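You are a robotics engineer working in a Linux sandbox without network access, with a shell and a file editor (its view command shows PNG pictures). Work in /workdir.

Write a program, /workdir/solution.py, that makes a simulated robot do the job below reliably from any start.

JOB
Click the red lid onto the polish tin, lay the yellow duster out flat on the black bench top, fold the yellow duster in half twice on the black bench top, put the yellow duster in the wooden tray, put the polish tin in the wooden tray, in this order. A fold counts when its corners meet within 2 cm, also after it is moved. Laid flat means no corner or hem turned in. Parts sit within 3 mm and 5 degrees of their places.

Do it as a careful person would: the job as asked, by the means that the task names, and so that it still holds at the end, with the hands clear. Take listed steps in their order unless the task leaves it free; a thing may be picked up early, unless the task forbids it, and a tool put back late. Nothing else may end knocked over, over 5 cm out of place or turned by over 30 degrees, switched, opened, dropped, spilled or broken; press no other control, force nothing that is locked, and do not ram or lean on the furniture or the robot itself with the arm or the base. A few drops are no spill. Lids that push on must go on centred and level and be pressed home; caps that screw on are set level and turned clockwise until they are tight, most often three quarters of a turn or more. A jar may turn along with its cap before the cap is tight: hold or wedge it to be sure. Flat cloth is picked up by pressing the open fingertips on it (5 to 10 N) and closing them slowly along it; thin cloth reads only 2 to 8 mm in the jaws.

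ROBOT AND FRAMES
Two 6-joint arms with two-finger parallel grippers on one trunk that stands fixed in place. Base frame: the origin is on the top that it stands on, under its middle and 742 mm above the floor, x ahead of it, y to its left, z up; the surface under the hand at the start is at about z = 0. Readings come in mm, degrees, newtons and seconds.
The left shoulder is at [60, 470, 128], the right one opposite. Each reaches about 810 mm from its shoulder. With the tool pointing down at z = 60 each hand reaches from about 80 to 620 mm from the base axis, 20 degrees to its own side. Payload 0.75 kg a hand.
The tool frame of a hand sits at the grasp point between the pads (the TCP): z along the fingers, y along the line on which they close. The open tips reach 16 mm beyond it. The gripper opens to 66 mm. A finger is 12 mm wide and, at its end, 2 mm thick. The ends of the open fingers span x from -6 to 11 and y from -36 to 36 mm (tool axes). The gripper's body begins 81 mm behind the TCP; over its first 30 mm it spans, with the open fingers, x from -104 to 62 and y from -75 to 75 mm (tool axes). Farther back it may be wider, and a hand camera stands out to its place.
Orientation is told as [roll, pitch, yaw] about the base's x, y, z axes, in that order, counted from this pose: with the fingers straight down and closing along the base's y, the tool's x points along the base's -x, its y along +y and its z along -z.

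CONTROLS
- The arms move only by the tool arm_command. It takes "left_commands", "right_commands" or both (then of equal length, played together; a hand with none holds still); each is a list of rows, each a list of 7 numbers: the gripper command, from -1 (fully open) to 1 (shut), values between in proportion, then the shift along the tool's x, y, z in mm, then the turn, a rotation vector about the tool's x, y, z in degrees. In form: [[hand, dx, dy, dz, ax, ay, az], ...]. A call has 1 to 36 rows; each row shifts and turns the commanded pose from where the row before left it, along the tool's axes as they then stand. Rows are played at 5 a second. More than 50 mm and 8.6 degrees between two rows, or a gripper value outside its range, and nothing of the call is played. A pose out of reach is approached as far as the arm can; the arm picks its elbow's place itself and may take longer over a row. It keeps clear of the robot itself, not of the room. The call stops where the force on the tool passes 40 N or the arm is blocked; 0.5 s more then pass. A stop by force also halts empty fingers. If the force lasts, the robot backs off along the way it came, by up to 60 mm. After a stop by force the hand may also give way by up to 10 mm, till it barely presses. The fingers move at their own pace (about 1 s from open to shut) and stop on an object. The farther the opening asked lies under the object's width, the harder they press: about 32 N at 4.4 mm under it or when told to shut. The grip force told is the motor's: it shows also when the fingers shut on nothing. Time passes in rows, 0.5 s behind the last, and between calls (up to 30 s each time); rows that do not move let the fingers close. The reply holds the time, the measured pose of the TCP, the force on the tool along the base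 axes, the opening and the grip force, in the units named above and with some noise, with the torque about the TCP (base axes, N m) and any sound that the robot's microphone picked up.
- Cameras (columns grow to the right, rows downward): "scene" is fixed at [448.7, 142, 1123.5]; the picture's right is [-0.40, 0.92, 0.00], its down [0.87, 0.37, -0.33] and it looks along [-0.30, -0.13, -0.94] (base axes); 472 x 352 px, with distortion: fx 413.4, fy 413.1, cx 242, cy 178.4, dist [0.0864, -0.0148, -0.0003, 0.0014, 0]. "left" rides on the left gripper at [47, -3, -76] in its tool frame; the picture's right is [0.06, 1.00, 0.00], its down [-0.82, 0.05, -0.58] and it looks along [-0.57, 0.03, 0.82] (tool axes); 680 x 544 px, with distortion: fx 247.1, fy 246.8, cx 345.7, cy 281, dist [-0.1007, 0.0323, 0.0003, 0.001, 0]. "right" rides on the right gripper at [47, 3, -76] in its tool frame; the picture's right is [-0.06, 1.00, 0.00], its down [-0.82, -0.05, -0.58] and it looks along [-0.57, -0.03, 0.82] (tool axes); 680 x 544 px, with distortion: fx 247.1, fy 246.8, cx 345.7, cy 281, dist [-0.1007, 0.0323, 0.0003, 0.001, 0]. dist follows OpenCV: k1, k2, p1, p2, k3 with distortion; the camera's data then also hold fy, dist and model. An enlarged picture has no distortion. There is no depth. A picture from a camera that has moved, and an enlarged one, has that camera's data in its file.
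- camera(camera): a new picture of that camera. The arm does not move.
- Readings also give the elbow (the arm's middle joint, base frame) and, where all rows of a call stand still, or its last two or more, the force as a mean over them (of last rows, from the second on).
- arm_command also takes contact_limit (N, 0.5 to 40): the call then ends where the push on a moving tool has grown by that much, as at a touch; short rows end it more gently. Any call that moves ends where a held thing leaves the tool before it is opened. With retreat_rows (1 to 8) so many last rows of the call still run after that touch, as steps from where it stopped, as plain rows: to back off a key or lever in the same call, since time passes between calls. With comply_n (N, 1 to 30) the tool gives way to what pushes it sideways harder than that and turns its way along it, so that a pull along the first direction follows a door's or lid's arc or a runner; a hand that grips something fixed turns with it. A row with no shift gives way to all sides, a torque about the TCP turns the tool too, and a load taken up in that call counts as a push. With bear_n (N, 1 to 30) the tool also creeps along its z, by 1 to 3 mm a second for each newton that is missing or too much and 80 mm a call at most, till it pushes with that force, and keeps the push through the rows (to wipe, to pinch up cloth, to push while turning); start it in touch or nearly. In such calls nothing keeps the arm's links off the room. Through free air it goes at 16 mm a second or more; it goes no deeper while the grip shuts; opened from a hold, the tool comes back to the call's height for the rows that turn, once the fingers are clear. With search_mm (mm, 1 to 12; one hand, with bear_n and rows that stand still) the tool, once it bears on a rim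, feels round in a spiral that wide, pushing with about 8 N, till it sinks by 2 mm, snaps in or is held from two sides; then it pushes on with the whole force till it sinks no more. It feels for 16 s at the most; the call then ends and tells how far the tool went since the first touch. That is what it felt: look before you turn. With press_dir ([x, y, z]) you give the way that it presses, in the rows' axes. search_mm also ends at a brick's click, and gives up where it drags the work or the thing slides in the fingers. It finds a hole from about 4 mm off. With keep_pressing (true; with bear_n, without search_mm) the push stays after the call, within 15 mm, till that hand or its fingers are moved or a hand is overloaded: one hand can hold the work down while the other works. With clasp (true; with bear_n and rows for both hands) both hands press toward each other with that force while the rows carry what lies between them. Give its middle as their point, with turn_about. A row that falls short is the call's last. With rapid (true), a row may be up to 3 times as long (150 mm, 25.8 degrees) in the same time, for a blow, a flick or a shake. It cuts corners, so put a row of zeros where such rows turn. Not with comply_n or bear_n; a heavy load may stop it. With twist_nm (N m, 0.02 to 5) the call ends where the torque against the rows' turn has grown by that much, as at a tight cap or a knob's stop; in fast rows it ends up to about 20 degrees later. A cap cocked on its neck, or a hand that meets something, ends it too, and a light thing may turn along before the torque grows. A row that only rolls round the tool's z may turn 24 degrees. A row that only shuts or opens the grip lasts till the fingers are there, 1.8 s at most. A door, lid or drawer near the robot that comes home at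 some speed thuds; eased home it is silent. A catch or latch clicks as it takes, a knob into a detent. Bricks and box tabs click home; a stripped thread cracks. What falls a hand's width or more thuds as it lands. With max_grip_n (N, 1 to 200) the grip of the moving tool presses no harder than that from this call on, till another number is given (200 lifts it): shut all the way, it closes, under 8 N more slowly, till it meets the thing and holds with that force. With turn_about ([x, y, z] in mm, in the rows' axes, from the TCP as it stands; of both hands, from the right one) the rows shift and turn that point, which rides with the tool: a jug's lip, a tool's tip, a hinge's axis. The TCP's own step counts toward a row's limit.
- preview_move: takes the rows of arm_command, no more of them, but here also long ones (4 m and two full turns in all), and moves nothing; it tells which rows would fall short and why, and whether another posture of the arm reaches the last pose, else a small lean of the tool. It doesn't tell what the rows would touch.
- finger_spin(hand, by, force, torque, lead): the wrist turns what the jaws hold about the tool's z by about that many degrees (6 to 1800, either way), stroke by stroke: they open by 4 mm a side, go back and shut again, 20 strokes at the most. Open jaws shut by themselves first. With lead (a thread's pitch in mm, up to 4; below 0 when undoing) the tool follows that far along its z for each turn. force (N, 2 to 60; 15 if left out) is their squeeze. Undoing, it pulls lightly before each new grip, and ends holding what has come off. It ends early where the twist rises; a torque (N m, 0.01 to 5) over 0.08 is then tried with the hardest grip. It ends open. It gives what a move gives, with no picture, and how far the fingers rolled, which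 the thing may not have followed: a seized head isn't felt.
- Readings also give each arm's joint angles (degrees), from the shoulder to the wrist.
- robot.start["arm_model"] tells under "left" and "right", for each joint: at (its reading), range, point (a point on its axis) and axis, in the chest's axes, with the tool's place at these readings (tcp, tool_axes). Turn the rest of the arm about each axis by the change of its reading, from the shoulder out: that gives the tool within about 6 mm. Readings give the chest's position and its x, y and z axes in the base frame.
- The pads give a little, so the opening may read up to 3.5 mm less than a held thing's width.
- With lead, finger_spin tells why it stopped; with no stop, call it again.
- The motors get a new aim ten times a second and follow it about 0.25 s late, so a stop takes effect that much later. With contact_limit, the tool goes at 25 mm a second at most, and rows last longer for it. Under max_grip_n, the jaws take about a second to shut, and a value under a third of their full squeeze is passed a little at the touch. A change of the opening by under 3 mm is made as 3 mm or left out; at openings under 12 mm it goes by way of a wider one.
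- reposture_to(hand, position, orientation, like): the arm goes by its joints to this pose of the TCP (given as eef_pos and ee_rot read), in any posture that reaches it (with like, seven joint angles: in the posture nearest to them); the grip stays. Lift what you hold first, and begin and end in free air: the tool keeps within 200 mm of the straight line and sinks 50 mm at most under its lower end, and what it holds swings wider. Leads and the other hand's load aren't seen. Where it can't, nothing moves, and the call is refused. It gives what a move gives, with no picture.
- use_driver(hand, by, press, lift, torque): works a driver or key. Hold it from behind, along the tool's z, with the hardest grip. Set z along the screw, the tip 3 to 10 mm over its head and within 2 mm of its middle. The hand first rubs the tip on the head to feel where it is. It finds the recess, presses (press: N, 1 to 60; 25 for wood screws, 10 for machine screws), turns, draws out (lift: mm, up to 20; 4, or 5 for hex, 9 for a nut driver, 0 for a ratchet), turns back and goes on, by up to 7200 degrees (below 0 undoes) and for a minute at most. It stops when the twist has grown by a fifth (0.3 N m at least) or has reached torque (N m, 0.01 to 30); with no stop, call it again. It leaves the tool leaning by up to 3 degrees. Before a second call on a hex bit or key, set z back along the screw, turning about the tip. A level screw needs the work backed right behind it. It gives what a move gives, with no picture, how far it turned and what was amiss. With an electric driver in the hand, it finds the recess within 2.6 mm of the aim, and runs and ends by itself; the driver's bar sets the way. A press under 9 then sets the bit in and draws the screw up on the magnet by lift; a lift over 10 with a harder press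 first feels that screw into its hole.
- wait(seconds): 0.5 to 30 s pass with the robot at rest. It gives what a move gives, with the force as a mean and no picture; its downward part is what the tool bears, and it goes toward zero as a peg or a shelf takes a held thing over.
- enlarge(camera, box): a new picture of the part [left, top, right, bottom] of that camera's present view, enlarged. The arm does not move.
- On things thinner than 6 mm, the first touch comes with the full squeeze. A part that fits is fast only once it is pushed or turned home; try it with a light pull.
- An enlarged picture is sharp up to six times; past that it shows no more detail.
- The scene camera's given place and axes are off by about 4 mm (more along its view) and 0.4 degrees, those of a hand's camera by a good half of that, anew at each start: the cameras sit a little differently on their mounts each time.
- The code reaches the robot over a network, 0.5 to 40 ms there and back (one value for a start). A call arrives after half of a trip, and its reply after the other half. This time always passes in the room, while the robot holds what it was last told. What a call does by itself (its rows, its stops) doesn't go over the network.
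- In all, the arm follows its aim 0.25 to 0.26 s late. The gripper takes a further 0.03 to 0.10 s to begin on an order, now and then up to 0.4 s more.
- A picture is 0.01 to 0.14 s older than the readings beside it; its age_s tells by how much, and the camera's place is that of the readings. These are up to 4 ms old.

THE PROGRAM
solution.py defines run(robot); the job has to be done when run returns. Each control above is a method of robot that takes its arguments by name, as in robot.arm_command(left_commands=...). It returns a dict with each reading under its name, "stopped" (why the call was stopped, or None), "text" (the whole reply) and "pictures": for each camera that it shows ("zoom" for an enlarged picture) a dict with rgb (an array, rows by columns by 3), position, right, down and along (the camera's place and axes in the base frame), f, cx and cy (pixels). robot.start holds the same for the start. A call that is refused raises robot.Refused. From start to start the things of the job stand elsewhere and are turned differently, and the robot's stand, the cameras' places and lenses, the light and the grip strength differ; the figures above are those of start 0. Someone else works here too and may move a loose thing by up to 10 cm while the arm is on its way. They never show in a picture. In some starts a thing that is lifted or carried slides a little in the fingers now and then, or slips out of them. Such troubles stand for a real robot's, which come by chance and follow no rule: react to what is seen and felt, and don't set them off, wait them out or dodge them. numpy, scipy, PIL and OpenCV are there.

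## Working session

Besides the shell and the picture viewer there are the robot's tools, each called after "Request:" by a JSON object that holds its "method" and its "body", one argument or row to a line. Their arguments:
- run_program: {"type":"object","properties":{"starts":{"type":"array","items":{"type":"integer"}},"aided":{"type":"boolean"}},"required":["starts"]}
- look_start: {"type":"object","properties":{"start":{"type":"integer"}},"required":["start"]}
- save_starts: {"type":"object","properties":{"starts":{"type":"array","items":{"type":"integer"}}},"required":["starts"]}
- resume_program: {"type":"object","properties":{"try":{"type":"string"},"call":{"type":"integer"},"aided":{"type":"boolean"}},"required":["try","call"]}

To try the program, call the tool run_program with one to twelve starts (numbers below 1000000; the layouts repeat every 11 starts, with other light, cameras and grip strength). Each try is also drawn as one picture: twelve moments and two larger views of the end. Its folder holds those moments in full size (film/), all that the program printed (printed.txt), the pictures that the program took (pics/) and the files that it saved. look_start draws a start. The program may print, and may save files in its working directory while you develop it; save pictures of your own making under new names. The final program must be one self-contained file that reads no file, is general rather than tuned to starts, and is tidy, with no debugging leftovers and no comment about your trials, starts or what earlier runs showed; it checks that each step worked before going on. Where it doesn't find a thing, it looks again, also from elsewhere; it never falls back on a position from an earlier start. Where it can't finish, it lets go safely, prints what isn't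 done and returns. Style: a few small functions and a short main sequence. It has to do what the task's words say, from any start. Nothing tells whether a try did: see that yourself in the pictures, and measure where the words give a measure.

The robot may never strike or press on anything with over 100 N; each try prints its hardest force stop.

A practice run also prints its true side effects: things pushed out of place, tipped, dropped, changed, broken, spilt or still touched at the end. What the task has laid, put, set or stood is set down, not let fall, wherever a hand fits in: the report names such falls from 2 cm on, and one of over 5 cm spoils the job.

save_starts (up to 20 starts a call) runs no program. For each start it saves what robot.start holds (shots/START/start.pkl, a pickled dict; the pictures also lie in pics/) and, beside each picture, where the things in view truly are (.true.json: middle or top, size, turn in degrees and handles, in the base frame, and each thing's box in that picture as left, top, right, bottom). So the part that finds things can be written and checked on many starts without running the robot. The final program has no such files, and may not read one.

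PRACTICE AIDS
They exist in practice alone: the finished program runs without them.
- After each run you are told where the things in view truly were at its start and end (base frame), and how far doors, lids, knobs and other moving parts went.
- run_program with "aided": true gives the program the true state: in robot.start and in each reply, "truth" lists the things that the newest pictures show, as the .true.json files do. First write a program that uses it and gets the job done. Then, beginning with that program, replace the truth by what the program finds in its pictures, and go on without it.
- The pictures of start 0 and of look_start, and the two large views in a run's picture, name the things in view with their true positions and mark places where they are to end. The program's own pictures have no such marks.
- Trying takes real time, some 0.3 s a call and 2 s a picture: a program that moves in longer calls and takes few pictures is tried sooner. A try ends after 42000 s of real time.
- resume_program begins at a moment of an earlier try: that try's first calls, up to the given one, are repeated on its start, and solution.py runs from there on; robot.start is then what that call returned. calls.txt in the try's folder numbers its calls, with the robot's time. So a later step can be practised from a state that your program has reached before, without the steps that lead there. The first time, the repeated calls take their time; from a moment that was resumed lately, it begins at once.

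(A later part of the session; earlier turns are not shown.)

```bash
cd /workdir; cat src/a_geometry.py src/c_rig.py
```

```text
"""Close the polish tin, lay the duster out, fold it twice and put both in the tray.

Lengths are in mm, angles in degrees and places in the base frame, with the bench top at z = 0.
A pose is a pair (point, rotation matrix) of a hand's tool.
"""
from collections import namedtuple
from functools import partial
from itertools import count, permutations

import cv2
import numpy as np
from scipy.ndimage import gaussian_filter1d, maximum_filter1d
from scipy.optimize import least_squares
from scipy.spatial.transform import Rotation

HANDS = ("left", "right")
SHOULDER = {"left": np.array([60.0, 470, 128]), "right": np.array([60.0, -470, 128])}
UPPER_ARM, FOREARM, TOOL = np.array([60.0, 0, 300]), np.array([0.0, 0, 300]), 200.0
JOINT_LOW, JOINT_HIGH = (-165, -95, 36, -165, -95, -160), (165, 66, 168, 165, 118, 160)
X, Y, Z = np.eye(3)
FINGERS_DOWN = np.diag([-1.0, 1, -1])
FLANGE = np.array([[0.0, 0, 1], [0, 1, 0], [-1, 0, 0]])
TIP = 16.0  # the fingertips reach this far beyond the tool point
WIDEST = 66.0
BODY = np.array([(x, y, z) for x in (-104, -62, -20, 20, 62) for y in (-75, -38, 0, 38, 75) for z in (-81, -130)], float)


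class Trouble(Exception):
    """A step cannot be finished."""


# ---------------------------------------------------------------- geometry

def vec(*values):
    return np.array(values, float)


def norm(v):
    return np.linalg.norm(v, axis=-1)


def unit(v):
    return v / norm(v)[..., None]


def at(point, z):
    """The point's place on the bench, at height z."""
    return vec(point[0], point[1], z)


def turn(rotation_vector):
    return cv2.Rodrigues(np.radians(np.asarray(rotation_vector, float)))[0]


def turn_between(a, b):
    """Rotation vector from orientation a to b, in the axes of a."""
    return Rotation.from_matrix(a.T @ b).as_rotvec(degrees=True)


def bearing(v):
    return np.degrees(np.arctan2(v[1], v[0]))


def heading(angle):
    return turn(angle * Z) @ X


def wrap(angle):
    return (angle + 180) % 360 - 180


def aim(yaw, tilt=0.0, toward=None):
    """Fingers down with the camera looking along `yaw`, then leaned to point `toward` a bearing."""
    toward = yaw if toward is None else toward
    return turn(-tilt * heading(toward + 90)) @ turn(yaw * Z) @ FINGERS_DOWN


def outward(hand, point):
    return bearing(at(point, 0) - SHOULDER[hand])


def other(hand):
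    return "left" if hand == "right" else "right"


def forward(hand, q):
    """Tool pose for the six joint angles."""
    waist = turn(q[0] * Z)
    fore = waist @ turn((q[1] + q[2]) * Y)
    wrist = SHOULDER[hand] + waist @ turn(q[1] * Y) @ UPPER_ARM + fore @ FOREARM
    rot = fore @ turn(-90 * Y) @ turn(q[3] * X) @ turn(q[4] * Y) @ turn(q[5] * X) @ FLANGE
    return wrist + TOOL * rot[:, 2], rot


def inverse(hand, point, rot, roll=0.0):
    """Joint angles for a tool pose, in the wrist posture whose forearm roll is nearest to `roll`."""
    wrist = point - TOOL * rot[:, 2] - SHOULDER[hand]
    reach, upper, lower = norm(wrist[:2]), norm(UPPER_ARM), norm(FOREARM)
    spread = (upper ** 2 + wrist @ wrist - lower ** 2) / (2 * upper * norm(wrist))
    lean = np.arctan2(reach, wrist[2]) - np.arccos(np.clip(spread, -1, 1))
    fore = np.degrees(np.arctan2(reach - upper * np.sin(lean), wrist[2] - upper * np.cos(lean)))
    shoulder = np.degrees(lean - np.arctan2(UPPER_ARM[0], UPPER_ARM[2]))
    w = (turn(bearing(wrist) * Z) @ turn((fore - 90) * Y)).T @ rot @ FLANGE.T
    a, c = np.degrees(np.arctan2(w[1, 0], -w[2, 0])), np.degrees(np.arctan2(w[0, 1], w[0, 2]))
    b = np.degrees(np.arccos(np.clip(w[0, 0], -1, 1)))
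    if abs(wrap(a - roll)) > 90:
        a, b, c = wrap(a + 180), -b, wrap(c + 180)
    return vec(bearing(wrist), shoulder, fore - shoulder, a, b, c)


def reachable(hand, point, rot):
    q = inverse(hand, point, rot)
    return bool(np.all(q > JOINT_LOW) and np.all(q < JOINT_HIGH))


def fingertips(pose):
    return pose[0] + TIP * pose[1][:, 2]


def tipped(tip, rot):
    return tip - TIP * rot[:, 2], rot


def touching(spot, rot):
    """The pose in which the lowest part of the fingertips is at a spot."""
    lean = at(rot[:, 2], 0)
    return tipped(spot + 18 * lean + 12 * norm(lean) * Z, rot)


def backed(pose, way):
    return pose[0] - way * pose[1][:, 2], pose[1]


def raised(pose, way):
    return pose[0] + way * Z, pose[1]


def has_room(point, rot, fence=None):
    """Whether the gripper's body is clear of the leaning trunk, and in front of a plane (point, normal) if one is given."""
    body = point + BODY @ rot.T
    clear = norm(body[:, :2] + np.outer(0.24 * (body[:, 2] - 50), X[:2])).min() > 42
    return clear and (fence is None or ((body - fence[0]) @ fence[1]).min() > 5)


def reaching(hand, spot, yaw, towards=(), leans=range(0, 80, 4), fence=None, tilt=np.zeros(3)):
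    """The pose that touches a spot, leaned toward one of the bearings no more than the arm needs; None if there is none."""
    for lean in leans:
        for toward in (towards or [outward(hand, spot)])[:None if lean else 1]:
            pose = touching(spot, turn(tilt) @ aim(yaw, lean, toward))
            if has_room(*pose, fence) and reachable(hand, *pose):
                return pose
    return None


# ---------------------------------------------------------------- pictures

def lens(picture):
    matrix = np.array([[picture["f"], 0, picture["cx"]], [0, picture.get("fy", picture["f"]), picture["cy"]], [0, 0, 1]])
    return matrix, np.asarray(picture.get("dist", np.zeros(5)), float)


def camera_axes(picture):
    return np.column_stack([picture["right"], picture["down"], picture["along"]])


def placed(picture, position, axes):
    return {**picture, "position": position, "right": axes[:, 0], "down": axes[:, 1], "along": axes[:, 2]}


def project(picture, points):
    """Pixels of points; those beside or behind the camera fall far outside the picture."""
    local = (np.reshape(points, (-1, 3)) - picture["position"]) @ camera_axes(picture)
    matrix, (k1, k2, p1, p2, k3) = lens(picture)
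    ahead = local[:, 2] > 0.4 * norm(local)
    x, y = (local[:, :2] / np.where(ahead, local[:, 2], 1)[:, None]).T
    r2 = x * x + y * y
    k = 1 + r2 * (k1 + r2 * (k2 + r2 * k3))
    bent = np.column_stack([x * k + 2 * p1 * x * y + p2 * (r2 + 2 * x * x), y * k + p1 * (r2 + 2 * y * y) + 2 * p2 * x * y])
    return np.where(ahead[:, None], bent * matrix.diagonal()[:2] + matrix[:2, 2], -1e4)


def rays(picture, pixels):
    pixels = np.reshape(pixels, (-1, 1, 2)).astype(float)
    flat = cv2.undistortPointsIter(pixels, *lens(picture), None, None, (3, 40, 1e-6))[:, 0]
    return unit(np.column_stack([flat, np.ones(len(flat))]) @ camera_axes(picture).T)


def on_level(picture, pixels, z=0.0):
    """Where the pixels' rays meet the level plane at height z."""
    ways = rays(picture, pixels)
    return picture["position"] + ways * ((z - picture["position"][2]) / np.minimum(ways[:, 2:], -1e-3))


class Map:
    """A square grid on the bench, into which pictures are drawn as seen from straight above."""

    def __init__(self, middle, half, step):
        self.origin, self.step = np.asarray(middle[:2]) - half, step
        self.size = int(2 * half / step)
        self.places = self.place(np.stack(np.meshgrid(range(self.size), range(self.size)), -1))

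    def place(self, cells, z=0.0):
        flat = self.origin + np.asarray(cells, float) * self.step
        return np.concatenate([flat, np.full_like(flat[..., :1], z)], -1)

    def cell(self, points):
        return (np.asarray(points)[..., :2] - self.origin) / self.step

    def draw(self, picture, *layers, z=0.0):
        pixels = project(picture, self.places + z * Z).reshape(self.size, self.size, 2).astype(np.float32)
        return [cv2.remap(layer, pixels, None, cv2.INTER_LINEAR) for layer in layers]


def blur(image, sigma):
    return cv2.GaussianBlur(np.asarray(image, np.float32), (0, 0), sigma)


def disc(radius):
    return cv2.getStructuringElement(cv2.MORPH_ELLIPSE, (2 * int(radius) + 1,) * 2)


def patches(mask, least=1):
    """The connected parts of a mask with at least so many pixels, the largest first."""
    total, labels, stats, _ = cv2.connectedComponentsWithStats(mask.astype(np.uint8))
    return [labels == i for i in sorted(range(1, total), key=lambda i: -stats[i, 4]) if stats[i, 4] >= least]


def outline(mask):
    contours = cv2.findContours(mask.astype(np.uint8), cv2.RETR_EXTERNAL, cv2.CHAIN_APPROX_NONE)[0]
    return max(contours, key=len)[:, 0].astype(float)


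def past_fingers(picture):
    """Mask of the pixels that the open fingers leave free; all of them for the scene camera."""
    height, width = picture["rgb"].shape[:2]
    if picture["camera"] == "scene":
        return np.ones((height, width), np.uint8)
    rim = [(-1.8, -1.6), (1.8, -1.6), (1.8, -0.12), (1.1, -0.1), (0.3, -0.31), (0.24, -0.08), (0.55, 0.82), (0.68, 1.3),
           (-0.68, 1.3), (-0.57, 0.82), (-0.24, -0.08), (-0.29, -0.31), (-1.15, -0.14), (-1.8, -0.15)]
    matrix = lens(picture)[0]
    return cv2.fillPoly(np.zeros((height, width), np.uint8), [np.int32(rim * matrix.diagonal()[:2] + matrix[:2, 2])], 1)


# ---------------------------------------------------------------- the robot

def row(a, b, opening):
    """The row of an arm command that leads from pose a to pose b."""
    return [round(float(v), 4) for v in (1 - 2 * opening / WIDEST, *a[1].T @ (b[0] - a[0]), *turn_between(a[1], b[1]))]


class Rig:
    """The two arms and three cameras, moved and read in true coordinates."""

    PLAY = vec(0.33, 0.46, 0.42, 0.15, 0.12, 0.25)  # how far friction keeps each joint behind its command

    def __init__(self, robot):
        self.robot, self.reading, self.calibration = robot, dict(robot.start), Calibration()
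        self.command, self.heard = {hand: self.joints(hand) for hand in HANDS}, ""
        self.opening = {hand: WIDEST if self.width(hand) > 60 else 0.0 for hand in HANDS}
        self.scene = self.tagged("scene", robot.start["pictures"].get("scene") or robot.camera(camera="scene")["pictures"]["scene"])

    def read_pose(self, hand):
        rot = Rotation.from_euler("xyz", self.reading[hand + "_ee_rot"], degrees=True).as_matrix() @ FINGERS_DOWN
        return vec(*self.reading[hand + "_eef_pos"]), rot

    def joints(self, hand):
        roll = self.reading[hand + "_joint angles"][4] * (-1 if hand == "left" else 1)
        return inverse(hand, *self.read_pose(hand), roll)

    def pose(self, hand):
        return self.calibration.true_pose(hand, self.joints(hand))

    def width(self, hand):
        return self.reading[hand + "_gripper_width"]

    def tagged(self, camera, picture):
        point, rot = (np.zeros(3), np.eye(3)) if camera == "scene" else self.read_pose(camera)
        mount = rot.T @ (picture["position"] - point), rot.T @ camera_axes(picture)
        joints = None if camera == "scene" else self.joints(camera)
        return self.calibration.correct({**picture, "camera": camera, "mount": mount, "joints": joints})

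    def look(self, camera):
        reply = self.robot.camera(camera=camera)
        self.reading.update(reply)
        picture = self.tagged(camera, reply["pictures"][camera])
        if camera == "scene":
            self.scene = picture
        return picture

    def look_at(self, middle, half):
        """The scene camera's enlarged picture of a square of the bench."""
        scene = self.calibration.correct(self.scene)
        pixels = project(scene, [middle + half * heading(angle) for angle in range(0, 360, 45)])
        size = vec(*scene["rgb"].shape[1::-1])
        low = np.clip(pixels.min(0), 0, size - 24)
        box = [int(v) for v in (*low, *np.clip(pixels.max(0), low + 24, size))]
        return self.tagged("scene", self.robot.enlarge(camera="scene", box=box)["pictures"]["zoom"])

    def play(self, tracks, rest=0, **options):
        """Send each hand along its track of (joint angles, opening), one entry a row. True if nothing stopped it."""
        rows, ends = {}, {}
        for hand, track in tracks.items():
            before, rows[hand] = self.joints(hand), []
            lag, pose = self.command[hand] - before, forward(hand, self.command[hand])
            for q, opening in track:
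                lag, before = np.clip(lag + 5 * wrap(q - before), -self.PLAY, self.PLAY), q
                last, pose = pose, forward(hand, q + lag)
                rows[hand].append(row(last, pose, opening))
            rows[hand] += [row(pose, pose, track[-1][1])] * rest
            ends[hand], self.opening[hand] = before + lag, track[-1][1]
        finished = self.send(rows, **options)
        for hand in tracks:
            lag = np.clip(wrap(ends[hand] - self.joints(hand)), -self.PLAY, self.PLAY)
            self.command[hand] = self.joints(hand) + lag * finished
        return finished

    def send(self, rows, **options):
        steps = np.concatenate(list(rows.values()))
        if norm(steps[:, 1:4]).max() > 49.5 or norm(steps[:, 4:]).max() > 8.5:
            options["rapid"] = True
        for first in range(0, len(next(iter(rows.values()))), 36):
            self.reading.update(self.robot.arm_command(**{hand + "_commands": r[first:first + 36] for hand, r in rows.items()}, **options))
            self.heard += " ".join(line for line in self.reading["text"].splitlines() if line.startswith("heard"))
            if self.reading["stopped"]:
                return False
        return True

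    def move(self, paths, pace=45.0, ease=False, rest=0, **options):
        """Move hands together in straight lines through their poses, at `pace` mm a row. A third entry sets the opening."""
        now = {hand: (*self.pose(hand), self.opening[hand]) for hand in paths}
        tracks = {hand: [(self.joints(hand), None)] for hand in paths}
        for goals in zip(*paths.values()):
            goals = {hand: (*goal, now[hand][2])[:3] for hand, goal in zip(paths, goals)}
            twist = {hand: turn_between(now[hand][1], goals[hand][1]) for hand in paths}
            length = max(max(norm(goals[hand][0] - now[hand][0]) / pace, norm(twist[hand]) / max(pace / 4, 6)) for hand in paths)
            shares = np.linspace(0, 1, int(np.ceil(length * (1.3 if ease else 1) + 1e-6)) + 1)[1:]
            for share in shares - np.sin(2 * np.pi * shares) / 10 if ease else shares:
                for hand, (point, rot, _) in now.items():
                    pose = point + share * (goals[hand][0] - point), rot @ turn(share * twist[hand])
                    tracks[hand].append((self.calibration.joints_for(hand, *pose, tracks[hand][-1][0][3]), goals[hand][2]))
            now = goals
        return self.play({hand: track[1:] for hand, track in tracks.items()}, rest, **options)

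    def swing(self, goals, pace=70.0, rest=0):
        """Move hands together to their poses by turning each joint evenly, for long ways through free air."""
        starts = {hand: self.joints(hand) for hand in goals}
        ends = {hand: self.calibration.joints_for(hand, *goal[:2]) for hand, goal in goals.items()}
        length = 1.0
        for hand in goals:
            poses = [forward(hand, q) for q in np.linspace(starts[hand], ends[hand], 9)]
            for (a, rot_a), (b, rot_b) in zip(poses, poses[1:]):
                length = max(length, 8 * norm(b - a) / pace, 32 * norm(turn_between(rot_a, rot_b)) / pace)
        shares = np.linspace(0, 1, int(np.ceil(length)) + 2)[1:]
        shares -= np.sin(2 * np.pi * shares) / 16
        return self.play({hand: [(starts[hand] + share * (ends[hand] - starts[hand]), (*goal, self.opening[hand])[2]) for share in shares]
                          for hand, goal in goals.items()}, rest)

    def settle(self, goals, within=2.0, tries=3):
        """Correct the hands' poses till they are within so many mm of their goals. True if they are."""
        for left in range(tries, -1, -1):
            off = {hand: [goal] for hand, goal in goals.items() if norm(self.pose(hand)[0] - goal[0]) > within}
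            if not off or not left:
                return not off
            self.move(off)

    def nudge(self, paths, **options):
        """Move hands by the steps between their poses, one a row: for hands that press on something and lag their command."""
        rows = {}
        for hand, path in paths.items():
            read = [forward(hand, self.calibration.joints_for(hand, *pose[:2], self.joints(hand)[3])) for pose in path]
            openings = [(*pose, self.opening[hand])[2] for pose in path[1:]]
            rows[hand], self.opening[hand] = [row(*step) for step in zip(read, read[1:], openings)], openings[-1]
        self.send(rows, **options)
        self.command.update({hand: self.joints(hand) for hand in paths})

    def grip(self, hands, opening, rows=1, **options):
        """Set the fingers' opening and stand still for so many rows."""
        self.opening.update({hand: opening for hand in hands})
        self.send({hand: [[1 - 2 * opening / WIDEST] + [0] * 6] * rows for hand in hands}, **options)

    def lift(self, hands, way=24):
        """Take hands that have been pressing straight up."""
        self.nudge({hand: [raised(self.pose(hand), z) for z in np.linspace(0, way, 4)] for hand in hands})
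```

```bash
cd /workdir; cp -r src old/src_054; cat src/b_calib.py src/d_setup.py src/e_find.py
```

```text
# ---------------------------------------------------------------- calibration

class Calibration:
    """What lies between the readings and the truth: joint zeros, sag, arm bases and camera mounts."""

    ARM = vec(1.5, 1, 1.5, 4, 3, 2, 0.5, 0.5, 0.5, 10, 10, 10, 0.5, 0.5, 1.5, 1.5, 1.5, 0.2, 0.2, 0.2)
    SCENE = vec(4, 4, 6, 0.4, 0.4, 0.4)
    COUNT = 2 * len(ARM) + len(SCENE)

    def __init__(self, values=None):
        self.values = np.zeros(self.COUNT) if values is None else values
        left, right, scene = np.split(self.values * np.r_[self.ARM, self.ARM, self.SCENE], [len(self.ARM), 2 * len(self.ARM)])
        self.arm = {hand: np.split(errors, [6, 9, 12, 14]) for hand, errors in zip(HANDS, (left, right))}
        self.mount = {"scene": scene, **{hand: self.arm[hand][4] for hand in HANDS}}

    def joint_error(self, hand, q):
        zeros, sag = self.arm[hand][:2]
        upper, fore, tool = np.sin(np.radians([q[1] + 11, q[1] + q[2], q[1] + q[2] + q[4]]))
        return zeros + vec(0, sag[0] * (upper + fore), sag[1] * fore, 0, sag[2] * tool, 0)

    def true_pose(self, hand, q):
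        """Where the tool is when its joints read q."""
        point, rot = forward(hand, q + self.joint_error(hand, q))
        shift, lean = self.arm[hand][2], turn([*self.arm[hand][3], 0])
        return SHOULDER[hand] + shift + lean @ (point - SHOULDER[hand]), lean @ rot

    def joints_for(self, hand, point, rot, roll=0.0):
        """What the joints must read for the tool to be at this pose."""
        shift, lean = self.arm[hand][2], turn([*self.arm[hand][3], 0])
        q = inverse(hand, SHOULDER[hand] + lean.T @ (point - shift - SHOULDER[hand]), lean.T @ rot, roll)
        return q - self.joint_error(hand, q)

    def correct(self, picture):
        """The picture with its camera's true place and axes."""
        camera, (position, axes) = picture["camera"], picture["mount"]
        position, axes = position + self.mount[camera][:3], turn(self.mount[camera][3:]) @ axes
        if camera == "scene":
            return placed(picture, position, axes)
        point, rot = self.true_pose(camera, picture["joints"])
        return placed(picture, point + rot @ position, rot @ axes)


def bench_grain(picture, grid):
    """The bench top's faint scratches and smudges on the grid, and the mask of where they show."""
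    rgb = blur(picture["rgb"], 0.7)
    top = rgb.max(2)
    plain = (top - rgb.min(2) < 0.4 * top + 4) & (top > 12) & (top < 170)
    shade, seen = grid.draw(picture, np.log(rgb.mean(2) + 5), plain * np.float32(past_fingers(picture)))
    sharp = norm(grid.places - picture["position"]) ** 2 < 3.5 * picture["position"][2] * picture["f"]
    smooth = cv2.morphologyEx(shade, cv2.MORPH_GRADIENT, disc(2)) < 0.3
    parts = patches(cv2.erode(np.uint8((seen > 0.99) & sharp & smooth), disc(2)), 1500)
    mask = np.float32(sum(parts, np.zeros(shade.shape)))

    def mean(image, sigma):
        return blur(image * mask, sigma) / (blur(mask, sigma) + 1e-6)

    grain = (mean(shade, 0.9) - mean(shade, 5)) * mask
    return np.clip(grain / np.sqrt(mean(grain ** 2, 10) + 0.004 ** 2), -3, 3), mask


def match_grain(first, second, search, half=16):
    """Rows (x1, y1, x2, y2) of grid cells that show the same spot in two views."""
    (grain, mask), (target, target_mask) = first, second
    size = (2 * half + 1,) * 2
    shared = (cv2.blur(mask, size) > 0.85) & (cv2.blur(target_mask, size) > 0.5)
    energy = np.pad(cv2.boxFilter(target ** 2, -1, size, normalize=False), search + half) + 100
    grain, target, pairs = np.pad(grain, search + half), np.pad(target, search + half), []
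    for y, x in np.argwhere(shared[::16, ::16]) * 16 + search + half:
        patch = grain[y - half:y + half + 1, x - half:x + half + 1]
        window = target[y - half - search:y + half + search + 1, x - half - search:x + half + search + 1]
        score = cv2.matchTemplate(window, patch, cv2.TM_CCORR)
        score /= np.sqrt((patch ** 2).sum() * energy[y - search:y + search + 1, x - search:x + search + 1] + 1e-6)
        v, u = np.unravel_index(score.argmax(), score.shape)
        if score[v, u] > 0.4 and 0 < min(u, v) and max(u, v) < 2 * search:
            fine = [(a - c) / (2 * (a - 2 * b + c)) for a, b, c in (score[v, u - 1:u + 2], score[v - 1:v + 2, u])]
            pairs.append(vec(x, y, x + u - search + fine[0], y + v - search + fine[1]) - search - half)
    if len(pairs) >= 6:
        pairs = np.array(pairs)
        warp, good = cv2.estimateAffine2D(pairs[:, :2].copy(), pairs[:, 2:].copy(), ransacReprojThreshold=2.5)
        if warp is not None and good.sum() >= 6 and np.abs(warp[:, :2] - np.eye(2)).max() < 0.3:
            return pairs[good[:, 0] > 0]
    return np.zeros((0, 4))


def shared_spots(pictures, grid, search):
    """For each spot of the bench that two pictures share: both their numbers and rays (camera axes)."""
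    grains = [bench_grain(picture, grid) for picture in pictures]
    numbers, ways = [np.zeros((0, 2), int)], [np.zeros((0, 2, 3))]
    for i, j in zip(*np.triu_indices(len(pictures), 1)):
        pairs = match_grain(grains[i], grains[j], search)
        pairs = pairs[::1 + len(pairs) // 40]
        numbers.append(np.tile((i, j), (len(pairs), 1)))
        ways.append(np.stack([(grid.place(cells) - pictures[k]["position"]) @ camera_axes(pictures[k])
                              for k, cells in ((i, pairs[:, :2]), (j, pairs[:, 2:]))], 1))
    return np.concatenate(numbers), np.concatenate(ways)


def fit_calibration(pictures, middle):
    """The calibration under which all pictures agree on the bench, and how many spots each camera shares."""
    calibration, grid = Calibration(), Map(middle, 330, 1.5)
    heights = vec(*(picture["position"][2] for picture in pictures))
    postures = [(picture["camera"], picture["joints"]) for picture in pictures if picture["camera"] in HANDS]
    read = np.array([forward(*posture)[0] for posture in postures])

    def gaps(trial):
        views = [trial.correct(picture) for picture in pictures]
        origin = np.array([view["position"] for view in views])[numbers]
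        way = np.einsum("nkij,nkj->nki", np.array([camera_axes(view) for view in views])[numbers], ways)
        spot = origin[..., :2] - way[..., :2] * origin[..., 2:] / way[..., 2:]
        return (spot[:, 0] - spot[:, 1]) * (heights[numbers] / origin[..., 2]).mean(1, keepdims=True)

    def misfit(values, scale):
        trial = Calibration(values)
        gap = gaps(trial)
        drift = np.array([trial.true_pose(*posture)[0] for posture in postures]) - read
        return np.r_[(0.5 * gap / np.sqrt(1 + norm(gap)[:, None] / scale)).ravel(), drift.ravel() / 10, values]

    for search in (44, 24, 8):
        numbers, ways = shared_spots([calibration.correct(picture) for picture in pictures], grid, search)
        calibration = Calibration(least_squares(misfit, calibration.values, args=(search / 16,), max_nfev=12).x)
    agreeing = [pictures[k]["camera"] for k in numbers[norm(gaps(calibration)) < 2].ravel()]
    return calibration, {camera: agreeing.count(camera) for camera in (*HANDS, "scene")}



# ---------------------------------------------------------------- getting ready

def side(hand):
    return 1 if hand == "left" else -1


def parked(hand):
    return vec(280, 490 * side(hand), 220), aim(0), WIDEST


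def rise(rig, height=130.0):
    """Bring hands that are low straight up."""
    low = {hand: [(at(point, height), rot)] for hand in HANDS for point, rot in [rig.pose(hand)] if point[2] < height - 30}
    for hand, [(point, rot)] in low.items():
        if not reachable(hand, point, rot):
            low[hand] = [(point - 50 * heading(outward(hand, point)), rot)]
    if low:
        rig.move(low)


def park(rig, rest=0):
    rise(rig)
    away = {hand: parked(hand) for hand in HANDS if norm(rig.pose(hand)[0] - parked(hand)[0]) > 20 or rig.opening[hand] < WIDEST}
    if away:
        rig.swing(away, rest=rest)


def tour(rig):
    """Pictures of the free part of the bench, from many postures and with all cameras."""
    s = side(rig.near)
    stops = {rig.near: [(300, 320, 230, 0, 0, 0), (260, 220, 150, -70, 0, 0), (290, 80, 150, -60, 0, 0), (260, 60, 280, 0, 25, 0),
                        (210, 130, 160, 0, 45, 0), (230, 170, 170, 30, 35, 70), (240, 200, 150, 70, 0, 0), (280, 260, 200, 20, -20, 20)],
             rig.far: [(270, -60, 250, 0, 10, 0), (260, 0, 150, -60, 0, 0), (250, 20, 170, -20, 35, -50), (250, 130, 150, 0, 40, 0),
                       (250, 60, 280, 20, 35, 0), (250, 20, 150, 60, 10, 0), (290, -20, 190, 30, 30, 50)]}
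    pictures = [rig.look_at(vec(x, y * s, 0), 130) for x, y in ((250, 30), (250, 250), (120, 150))]
    for hand in stops:
        for x, y, z, yaw, tilt, toward in stops[hand]:
            point = vec(x, y * s, z)
            rig.swing({hand: (point, aim(outward(hand, point) - s * yaw, tilt, outward(hand, point) - s * toward))}, rest=2)
            pictures.append(rig.look(hand))
        rig.swing({hand: parked(hand)})
    return pictures


def calibrate(rig):
    pictures = []
    for _ in range(2):
        pictures += tour(rig)
        rig.calibration, shared = fit_calibration(pictures, vec(220, 130 * side(rig.near)))
        if min(shared.values()) > 100:
            return
    raise Trouble("the cameras do not agree on where the bench is")


def get_ready(rig):
    """The duster is worked on beside the tray: the hand on that side is the near one, the hand on the tray's side the far one."""
    park(rig, rest=2)
    tray, _ = search(rig, find_tray, "tray")
    rig.near, rig.far = HANDS if tray[1] < 0 else HANDS[::-1]
    park(rig)
    calibrate(rig)


# ---------------------------------------------------------------- finding things

def coloured(picture, hues, saturations, darkest):
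    """Mask of a colour, ending where the colour has faded by half."""
    hue, saturation, value = cv2.split(cv2.cvtColor(blur(picture["rgb"], 0.8) / 255, cv2.COLOR_RGB2HSV))
    mask = (hues[0] < wrap(hue)) & (wrap(hue) < hues[1]) & (saturations[0] < saturation) & (saturation <= saturations[1]) & (value > darkest)
    strength = saturation * value * mask
    inner = cv2.erode(np.uint8(mask), disc(2)) > 0
    return inner | (strength > 0.5 * cv2.dilate(strength, disc(2)))


RED, WAX, YELLOW, WOOD = ((-18, 10), (0.3, 1), 0.1), ((20, 56), (0.33, 1), 0.16), ((26, 60), (0.56, 1), 0.16), ((22, 52), (0.2, 0.62), 0.42)
Round = namedtuple("Round", "name colour radius low top")  # the coloured part, a disc from height `low` to `top`
LID, TIN = Round("red lid", RED, 28.3, 1, 12.5), Round("polish tin", WAX, 23.3, 34, 35)
CLOSED_TIN = Round("closed tin", RED, 28.3, 27, 38.5)
LOOSE_LID = Round("lid on the tin", RED, 28.3, 33, 44)
HELD_LID_RADIUS = 27.9
TRAY = vec(320, 240)


def fit_round(picture, pixels, thing):
    """Middle and radius of the upright disc with this outline, and the share of the outline that fits it."""
    upper, lower = (on_level(picture, pixels, z)[:, :2] for z in (thing.top, thing.low))
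    grain = norm(at(upper.mean(0), thing.top) - picture["position"]) / picture["f"]

    def misfit(circle):
        share = np.clip(((circle[:2] - upper) * (lower - upper)).sum(1) / (norm(lower - upper) ** 2 + 1e-9), 0, 1)
        return norm(upper + share[:, None] * (lower - upper) - circle[:2]) - circle[2] + grain / 2

    fit = least_squares(misfit, [*upper.mean(0), thing.radius], loss="cauchy", f_scale=grain)
    return at(fit.x, thing.top), fit.x[2], np.mean(np.abs(fit.fun) < 0.5 + grain)


def find_round(picture, thing, slack=0.18, least=0.7):
    """The middle of the thing's top and its radius, if the picture shows it whole."""
    found = []
    for patch in patches(cv2.morphologyEx(np.uint8(coloured(picture, *thing.colour)), cv2.MORPH_OPEN, disc(1)), 50):
        pixels = outline(patch)
        spread = np.ptp(on_level(picture, pixels, thing.top), axis=0)[:2] / (2 * thing.radius)
        if 0.6 < spread.min() and spread.max() < 1.6:
            middle, radius, share = fit_round(picture, pixels, thing)
            around = project(picture, [middle + 2 * thing.radius * heading(angle) for angle in range(0, 360, 15)])
            bright = cv2.remap(picture["rgb"].max(2), np.float32(around)[None], None, cv2.INTER_NEAREST)
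            distinct = thing.colour is RED or np.median(bright) < 140
            if abs(radius / thing.radius - 1) < slack and share > least and distinct and -230 < middle[0] < 560:
                found.append((share, middle, radius))
    return max(found, key=lambda entry: entry[0])[1:] if found else None


def find_tray(picture):
    """The middle of the tray and the bearing of its length."""
    grid = Map((200, 0), 600, 4)
    light = coloured(picture, *WOOD) + 0.7 * coloured(picture, *YELLOW)
    wood, dark = grid.draw(picture, np.float32(light.clip(0, 1)), np.float32(picture["rgb"].max(2) < 110), z=20)
    offsets = np.abs(np.stack([Map((0, 0), 242, 4).places @ turn(angle * Z) for angle in range(0, 180, 2)])[..., :2]) - TRAY / 2
    best = 0.55, None
    for angle, beyond in zip(range(0, 180, 2), offsets.max(-1)):
        inside, around = np.float32(beyond < 0), np.float32((beyond > 6) & (beyond < 30))
        score = cv2.filter2D(wood, -1, inside / inside.sum()) * np.sqrt(np.abs(cv2.filter2D(dark, -1, around / around.sum())))
        if score.max() > best[0]:
            best = score.max(), (grid.place(np.unravel_index(score.argmax(), score.shape)[::-1]) + vec(2, 2, 0), angle)
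    return best[1]


def yellow(picture):
    """Mask of the duster's colour, without the duller and redder shade of wood."""
    mask = coloured(picture, *YELLOW)
    hue, saturation, _ = cv2.split(cv2.cvtColor(blur(picture["rgb"], 0.8) / 255, cv2.COLOR_RGB2HSV))
    return mask & (hue * saturation > 0.67 * np.percentile(np.append((hue * saturation)[mask], 0), 70))


def find_duster(picture, z=3.0):
    """The outline of the duster, as points on the level z."""
    for patch in patches(cv2.morphologyEx(np.uint8(yellow(picture)), cv2.MORPH_OPEN, disc(1)), 100)[:3]:
        points = on_level(picture, outline(patch), z)
        if 3500 < area(points) < 130000 and -260 < points[:, 0].mean() < 580:
            return points
    return None


def area(points):
    return cv2.contourArea(np.float32(points[:, :2]))


def depth(points, spot):
    """How far a spot lies inside an outline."""
    return cv2.pointPolygonTest(np.float32(points[:, :2]), (float(spot[0]), float(spot[1])), True)


def search(rig, finder, what):
    """What the finder makes of the first picture that shows it: from the scene camera, then from the hands, moved about."""
    for x, y, yaw in ((None,) * 3, (250, 170, 0), (130, 560, 0), (330, 330, 90), (120, 200, -90)):
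        if x is not None:
            rise(rig)
            points = {hand: vec(x, y * side(hand), 260) for hand in HANDS}
            rig.swing({hand: (point, aim(outward(hand, point) + yaw * side(hand))) for hand, point in points.items()}, rest=3)
        for camera in ("scene", *HANDS):
            found = finder(rig.look(camera))
            if found is not None:
                return found
    raise Trouble(f"the {what} is nowhere to be seen")
```

```bash
cd /workdir; cat src/g_shape.py src/h_handle.py
```

```text
# ---------------------------------------------------------------- the duster's shape

SIDE = 314.0  # the duster's side
Edge = namedtuple("Edge", "worth a b length")  # a stretch of the outline, counter-clockwise from a to b
Corner = namedtuple("Corner", "place out tip short sharp")  # where it belongs, its way out, the outline's tip there and its state


def evened(points):
    """An outline made counter-clockwise and smooth, with a point every 2 mm."""
    points = gaussian_filter1d(points[::1 if cv2.contourArea(np.float32(points[:, :2]), True) > 0 else -1], 1.0, axis=0, mode="wrap")
    way = np.r_[0, np.cumsum(norm(np.diff(points, axis=0)))]
    return np.column_stack([np.interp(np.arange(0, way[-1], 2), way, column) for column in (points * vec(1, 1, 0)).T])


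def survey(rig, z=3.0):
    """With the hands out of the way, the duster's outline."""
    park(rig, rest=2)
    rough = search(rig, lambda picture: find_duster(picture, z), "duster")
    middle, radius = cv2.minEnclosingCircle(np.float32(rough[:, :2]))
    points = find_duster(rig.look_at(at(middle, 0), radius + 35), z)
    return evened(rough if points is None or area(points) < 0.6 * area(rough) else points)


def undisturbed(rig):
    """Whether the scene camera shows no duster where its last picture showed bare bench."""
    before = rig.scene
    bare = cv2.erode(np.uint8((before["rgb"].max(2) < 140) & ~coloured(before, *YELLOW)), disc(2)) > 0
    return (coloured(rig.look("scene"), *YELLOW) & bare).sum() < 150


def cover(points):
    """The share of the whole duster's area that an outline holds."""
    return area(points) / SIDE ** 2


def bends(points, reach):
    """How far the outline turns at each point, seen over so many mm to either side."""
    before, after = points - np.roll(points, reach // 2, 0), np.roll(points, -reach // 2, 0) - points
    return wrap(bearing(after.T) - bearing(before.T))


def kinks(points):
    """The numbers of the points at which the outline turns, and how much each looks like a corner of the duster."""
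    bend = bends(points, 16)
    found = np.flatnonzero((np.abs(bend) == maximum_filter1d(np.abs(bend), 13, mode="wrap")) & (np.abs(bend) > 22))
    legs = np.minimum(*(norm(points[np.roll(found, step)] - points[found]) for step in (1, -1)))
    square = np.interp(bends(points, 40)[found], (52, 78, 95, 135), (0, 1, 1, 0))
    return found, square * np.interp(bend[found], (40, 68), (0, 1)) * np.interp(legs, (30, 80), (0.6, 1))


def edge_along(stretch, likeness):
    """A stretch of the outline, worth the more the longer and straighter it is and the more its ends look like corners."""
    a, b = stretch[0], stretch[-1]
    length = norm(b - a)
    wave = np.abs((stretch - a) @ np.cross(unit(b - a), Z)).max()
    if length > SIDE + 14:
        a, b = (a, a + (b - a) * 280 / length) if likeness[0] > likeness[1] else (b + (a - b) * 280 / length, b)
        likeness, length = [0.5 * max(likeness), 0], 280
    whole = min(likeness) > 0.4 and length > SIDE - 30
    worth = length / SIDE * (0.2 + sum(likeness)) * (0.15 + np.exp(-(wave / (8 + 0.04 * length)) ** 2))
    return Edge(worth, a, b, min(length + 10, SIDE - 3) if whole else length)


def edges(points):
    """The stretches between kinks of the outline that two hands can take."""
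    found, likeness = kinks(points)
    stretches = {(i, j): np.roll(points, -found[i], 0)[:(found[j] - found[i]) % len(points) + 1] for i, j in permutations(range(len(found)), 2)}
    return [edge_along(stretch, likeness[list(ends)]) for ends, stretch in stretches.items()
            if norm(stretch[-1] - stretch[0]) > max(135, 1.5 * len(stretch))]


def frame(points):
    """The corners of the smallest rectangle round an outline."""
    return np.column_stack([cv2.boxPoints(cv2.minAreaRect(np.float32(points[:, :2]))), np.zeros(4)])


def corners(points):
    """The four points of a roughly rectangular outline that reach farthest into the corners of its frame."""
    box = frame(points)
    ways = unit(box - np.roll(box, 1, 0)) + unit(box - np.roll(box, -1, 0))
    return points[(points @ ways.T).argmax(0)]


def by_hand(rig, quad):
    """The corners of a rectangle in pairs, by the hand on whose side they lie."""
    return dict(zip((rig.far, rig.near), np.split(quad[np.argsort(quad[:, 1] * side(rig.near))], 2)))


def sides(quad):
    return norm(quad - np.roll(quad, 1, 0))


def squared(points):
    """The points at which the straightened sides of a roughly rectangular outline meet."""
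    quad, lines = corners(points), []
    for a, b in zip(quad, np.roll(quad, 1, 0)):
        along, aside = (points - a) @ (b - a) / norm(b - a) ** 2, (points - a) @ np.cross(unit(b - a), Z)
        dx, dy, x, y = cv2.fitLine(np.float32(points[(abs(along - 0.5) < 0.36) & (abs(aside) < 50), :2]), cv2.DIST_HUBER, 0, 0.01, 0.01)[:, 0]
        lines.append(np.cross(vec(x, y, 1), vec(x + dx, y + dy, 1)))
    meetings = np.cross(lines, np.roll(lines, 1, 0))
    return meetings / meetings[:, 2:] - Z


def whole_square(points):
    """The corners of the whole duster, laid over a nearly flat outline. The tip of one that is turned in is not sharp."""
    quad, bend, found = squared(points), bends(points, 20), []
    angle = np.degrees(np.angle((((quad - quad.mean(0)) @ [1, 1j, 0]) ** 4).sum())) / 4
    for out in map(heading, angle + np.arange(0, 360, 90)):
        place = quad.mean(0) + SIDE / np.sqrt(2) * out
        k = (points @ out - 100 * (np.abs((points - place) @ np.cross(out, Z)) > 16)).argmax()
        found.append(Corner(place, out, points[k], (place - points[k]) @ out, bend[k] > 56))
    return found


def flaw(corner):
    return max(corner.short, 0) + 10 * (not corner.sharp)


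def flawed_sides(points):
    """The sides of a nearly flat duster, worth the more the better their corners lie: turned-in corners open as they trail."""
    square = whole_square(points)
    return [Edge(0.2 + np.exp(-(flaw(a) + flaw(b)) / 40), a.place, b.place, SIDE - 3) for a, b in zip(square, square[1:] + square[:1])]


def is_flat(points, slack=0):
    """Whether the outline is the whole square, with no corner or hem missing."""
    return cover(points) > 0.965 and sides(squared(points)).min() > SIDE - 14 and max(map(flaw, whole_square(points))) < 15 + slack


def is_folded(points, length, width, slack=0):
    """Whether the outline fills a rectangle no larger than well met corners make it."""
    excess = np.sort(sides(frame(points))[:2]) - (width, length)
    return np.abs(excess).max() < 14 + slack and excess.sum() < 16.5 + slack and area(points) > (0.9 - slack / 200) * length * width


# ---------------------------------------------------------------- handling the duster

FRONT = 394.0  # no fingertip presses farther ahead than this
BACK, LANE = 76.0, 26.0  # the duster is laid out ahead of x = BACK, from LANE beside the trunk's middle outward
FOOT = 192.0, 342.0  # no fingertip slides behind this x and beyond this y, where the arms stand
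OVERHANG, ROCK = 80.0, 3.0  # how far held corners are let down beyond the bench's front; how far a pressing hand is rolled
EMPTY, FOUR_LAYERS = 0.7, (2.85, 5.6)  # what jaws read without cloth; they read less with two layers, more where a wad props them open
# All jaws must read more than `thinnest`, and those of the near hand lie within `layers`. The fingers press till they are `gap` apart.
Pinch = namedtuple("Pinch", "opening force slant thinnest layers gap", defaults=[0, EMPTY, (0, np.inf), 0])
# A hand's poses. Where the edge that it takes may have `slack`, `wider` gives its plan for a place so much farther out.
Plan = namedtuple("Plan", "pinch up down away wider slack", defaults=[None, 0])
# An edge or crease, known by its middle and the way it faces, is lifted, turned by `twist` and laid down along that way.
# So much cloth is `hanging` from it; that first meets the bench at `touch` and is drawn on by `drag`; the hands `tilt` back.
Drape = namedtuple("Drape", "middle facing twist touch hanging drag tilt", defaults=[0])


def pinch_spot(points, target, closing, opening, margin):
    """The spot nearest to a target at which both open fingertips are on the cloth; None if there is none near."""
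    grid = Map(target, 90, 1)
    cloth = cv2.fillPoly(np.zeros((grid.size,) * 2, np.uint8), [np.int32(grid.cell(points).round())], 1)
    room = cv2.distanceTransform(cloth * (grid.places[..., 0] < FRONT + margin), cv2.DIST_L2, 3)
    free = np.ones(room.shape, bool)
    for offset in [a * heading(closing) + b * heading(closing + 90) for a in (-opening / 2 - 2, opening / 2 + 2) for b in (-6, 6)]:
        free &= cv2.warpAffine(room, np.column_stack([np.eye(2), -offset[:2]]), room.shape) > margin
    spots = grid.places[free]
    return at(spots[norm(spots - target).argmin()], target[2]) if len(spots) and norm(spots - target).min() < 55 else None


def holds_cloth(rig, hand):
    return rig.width(hand) > EMPTY


def hover(rig, poses, opening, within=2.5):
    """Bring the opened fingers to just above their poses."""
    above = {hand: backed(pose, 90) for hand, pose in poses.items()}
    rig.swing({hand: (point - 25 * heading(outward(hand, point)) * (not reachable(hand, point, rot)), rot, opening) for hand, (point, rot) in above.items()})
    rig.move({hand: [backed(pose, 40), raised(pose, 12)] for hand, pose in poses.items()}, pace=20, ease=True)
    rig.settle({hand: raised(pose, 11) for hand, pose in poses.items()}, within)


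def pressing(rig, hands, force, slant=0):
    """The options of a call in which hands that lean alike press downward."""
    down = turn(slant * Y) @ -np.mean([rig.read_pose(hand)[1][2] for hand in hands], 0)
    return {"bear_n": force, "press_dir": down.tolist()}


def rock(rig, angles, press):
    """Roll pressing hands about the middle of their fingertips, so that one tip bears more. The heights of those middles."""
    paths = {}
    for hand, angle in angles.items():
        pose = rig.pose(hand)
        paths[hand] = [pose] + [tipped(fingertips(pose), turn(angle * unit(np.cross(pose[1][:, 1], Z))) @ pose[1])] * 2
    rig.nudge(paths, keep_pressing=True, **press)
    return vec(*(fingertips(rig.pose(hand))[2] for hand in angles))


def slide_fingers(rig, draws, before, after, press):
    """Change the opening of pressing fingers, while each hand is drawn along so that one of its fingertips stays where it is."""
    steps = ((0, 0), (0.25, 0), (0.45, 0.2), (0.65, 0.4), (0.85, 0.6), (1, 1), (1, 1))
    rig.nudge({hand: [(point + way * draw * (before - after) / 2, rot, before + share * (after - before)) for way, share in steps]
               for hand, draw in draws.items() for point, rot in [rig.pose(hand)]}, **press)


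def press_and_shut(rig, draws, pinch):
    """Press the open fingers down, rock them to feel at which roll both tips bear alike, and shut them."""
    press = pressing(rig, draws, pinch.force, pinch.slant)
    rig.grip(draws, pinch.opening, 5, keep_pressing=True, **press)
    one, another = (rock(rig, dict.fromkeys(draws, angle), press) for angle in (ROCK, -2 * ROCK))
    rock(rig, dict(zip(draws, ROCK - np.clip(np.degrees((one - another) / (pinch.opening + 2)), -ROCK, ROCK))), press)
    slide_fingers(rig, draws, pinch.opening, pinch.gap, press)
    if pinch.force > 15:
        rig.grip(draws, pinch.gap, 6, **{**press, "bear_n": 4})


def shut_higher(rig, hands, gap):
    """Raise the fingertips off the cloth that lies flat, and shut them on what stands up between them."""
    rig.move({hand: [(*pose, gap), (*raised(pose, 7), gap), (*raised(pose, 7), 0.0)] for hand in hands for pose in [rig.pose(hand)]}, pace=4, rest=3)


def pinch_up(rig, poses, pinch, middle=None):
    """From just above, pinch the cloth and lift it a little. True if the hands hold it well; else it is put back and smoothed out.

    So as not to drag the cloth, a fingertip that is nearer to its middle is kept still: the hand moves inward as the fingers shut.
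    """
    rig.move({hand: [raised(pose, 3)] for hand, pose in poses.items()}, pace=8)
    middle = np.mean([point for point, _ in poses.values()], 0) if middle is None else middle
    draws = {hand: np.clip((middle - point) @ rot[:, 1] / (0.7 * norm(middle - point) + 1), -1, 1) * rot[:, 1] for hand, (point, rot) in poses.items()}
    alike = np.ptp([rot[2] for _, rot in poses.values()], axis=0).max() < 0.3
    for group in [draws] if alike else [{hand: draw} for hand, draw in draws.items()]:
        press_and_shut(rig, group, pinch)
    if pinch.gap:
        shut_higher(rig, poses, pinch.gap)
    if propped := [hand for hand in poses if rig.width(hand) > pinch.layers[1]]:
        shut_higher(rig, propped, max(map(rig.width, propped)) + 6)
    rig.lift(poses)
    if min(map(rig.width, poses)) > pinch.thinnest and pinch.layers[0] < rig.width(rig.near) < pinch.layers[1]:
        return True
    rig.move({hand: [(at(rig.pose(hand)[0], point[2] + 4), rot)] for hand, (point, rot) in poses.items()}, pace=8)
    slide_fingers(rig, draws, 0, pinch.opening, pressing(rig, poses, 2))
    rig.lift(poses)
    return False


def follow(rig, paths, pace, rest=0):
    """Move through the poses; where the cloth leaves a hand on the way, go on to the last of them."""
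    if not rig.move(paths, pace, rest=rest):
        rig.move({hand: path[-1:] for hand, path in paths.items()}, pace, rest=rest)


def trail(rig, hand, start, end):
    """Hang the held duster from one place, draw it down along the bench to another and let go."""
    point, rot = rig.pose(hand)
    up = [at(point, 130), *np.linspace(at(point, 200), start, 5)[1:]]
    tips = [*up, *np.linspace(start, at(end, 18), 9)[1:]]
    roll = wrap(bearing(-rot[:, 0]) - outward(hand, point))
    poses = [reaching(hand, tip, outward(hand, tip) + roll * 0.6 ** k) for k, tip in enumerate(tips)]
    if rig.move({hand: [pose for pose in poses[:len(up)] if pose]}, pace=40, rest=5) and holds_cloth(rig, hand):
        rig.move({hand: [pose for pose in poses[len(up):] if pose]}, pace=30)
    rig.grip([hand], 50)
    rig.move({hand: [backed(rig.pose(hand), 70)]}, pace=25)


def stations(drape):
    """On the way up and down: the edge's middle, its twist, how steeply the cloth hangs from it and the hands' share of the tilt."""
    way, length = turn(drape.twist * Z) @ drape.facing, drape.hanging
    top, end = drape.touch - 15 * way, length + drape.drag
    up = [(at(drape.middle + share * (top - drape.middle), height * (length + 24)), share * drape.twist, slope, 0)
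          for share, height, slope in ((0, 0.25, 0), (0.1, 0.6, 60), (0.3, 0.9, 90), (0.55, 1, 90), (0.8, 1, 90), (1, 1, 90))]
    falls = [(22, length - 12, 90, 0.2), (22 + 0.35 * length, 0.8 * length, 75, 0.4)]
    if length < SIDE and drape.drag < 100:
        falls += [(0.86 * length, 0.44 * length, 50, 0.8), (length + 5, 22, 20, 1), (length + 25, 12, 0, 1), (end, 12, 0, 1)]
    else:
        falls += [(0.72 * end, 0.44 * length, 50, 0.8), (end - 22, 30, 20, 1), (end, 13, 0, 1)]
    down = [(at(drape.touch + ahead * way, z), drape.twist, slope, tilt) for ahead, z, slope, tilt in falls]
    return up, down


def plan_hand(hand, drape, spot, closing, yaw, opening, stretch, further=0, lean=0):
    """The poses in which a hand pinches, rises, lays down and leaves; None if it cannot."""
    line = np.cross(drape.facing, Z)
    line *= np.sign(line @ (spot - drape.middle))
    gather = 0.375 * opening * np.abs(np.array([line, drape.facing]) @ heading(closing))
    aside, behind = (spot - drape.middle) @ line - gather[0] + stretch + further, gather[1] - (spot - drape.middle) @ drape.facing
    up, down = stations(drape)
    away = [(down[-1][0] + turn(drape.twist * Z) @ (ahead * gather[1] / (0.375 * opening) * drape.facing) + z * Z, drape.twist, 0, tilt)
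            for ahead, z, tilt in ((11, 0, 0.6), (23, 0, 0.2), (30, 18, 0), (30, 75, 0))]
    poses = [reaching(hand, spot, yaw, (yaw, yaw + 180), range(lean, 48, 2), (drape.middle + gather[0] * line, line))]
    for middle, twist, slope, tilt in up + down + away:
        if poses[-1] is None:
            break
        out, way = (turn(twist * Z) @ v for v in (line, drape.facing))
        tip = middle + aside * out - behind * (np.cos(np.radians(slope)) * way + np.sin(np.radians(slope)) * Z)
        towards = [bearing(-out), *(outward(hand, tip) + vec(0, -35, 35)), bearing(-tip)]
        poses.append(first(reaching(hand, tip, yaw + twist + slack, towards, range(lean, 64, 4), (middle, out), tilt * drape.tilt * np.cross(Z, way))
                           for slack in (0, -20, 20)))
    if poses[-1] is None or np.abs(np.diff([inverse(hand, *pose) for pose in poses], axis=0)).max() > 90:
        return None
    return Plan(poses[0], poses[1:1 + len(up)], poses[1 + len(up):-4], [(*pose, width) for pose, width in zip(poses[-4:], (30, 60, 60, 60))],
                partial(plan_hand, hand, drape, spot, closing, yaw, opening, stretch))


def yaws_for(hand, spot, closing):
    """Both ways of closing the fingers along a bearing, the easier first."""
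    return sorted((closing + 90, closing - 90), key=lambda yaw: abs(wrap(yaw - outward(hand, spot))))


def first(options, shunned=lambda option: False):
    """The first option that is there, a shunned one only if there is no other."""
    spare = None
    for option in filter(None, options):
        if not shunned(option):
            return option
        spare = spare or option
    return spare


def tauten(rig, hand, plan):
    """Draw a hand outward till the held edge is taut. Its plan for that width."""
    start, widest = fingertips(rig.pose(hand)), first(plan.wider(share * plan.slack) for share in (1, 0.6, 0.3))
    if widest is None:
        return plan
    rig.move({hand: [(rig.pose(hand)[0] + 5 * side(hand) * Y, rig.pose(hand)[1])]})
    rig.move({hand: widest.up[-1:]}, pace=10, contact_limit=7)
    return plan.wider(max(0, norm(fingertips(rig.pose(hand)) - start) - 8)) or plan


def lay_down(rig, plans):
    """Lift the pinched cloth, let it hang, lay it down and leave it."""
    follow(rig, {hand: plan.up for hand, plan in plans.items()}, 35, rest=3)
    if plans[rig.near].slack > 15 and all(holds_cloth(rig, hand) for hand in HANDS):
        plans[rig.near] = tauten(rig, rig.near, plans[rig.near])
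    follow(rig, {hand: plan.down for hand, plan in plans.items()}, 24)
    rig.move({hand: plan.away for hand, plan in plans.items()}, pace=16)


def lift_and_lay(rig, plans, pinch, middle=None):
    """Pinch the cloth with both hands and lay it down as planned. True if both held."""
    poses = {hand: plans[hand].pinch for hand in HANDS}
    hover(rig, poses, pinch.opening, 1.5)
    held = undisturbed(rig) and pinch_up(rig, poses, pinch, middle)
    if held:
        lay_down(rig, plans)
    return held
```

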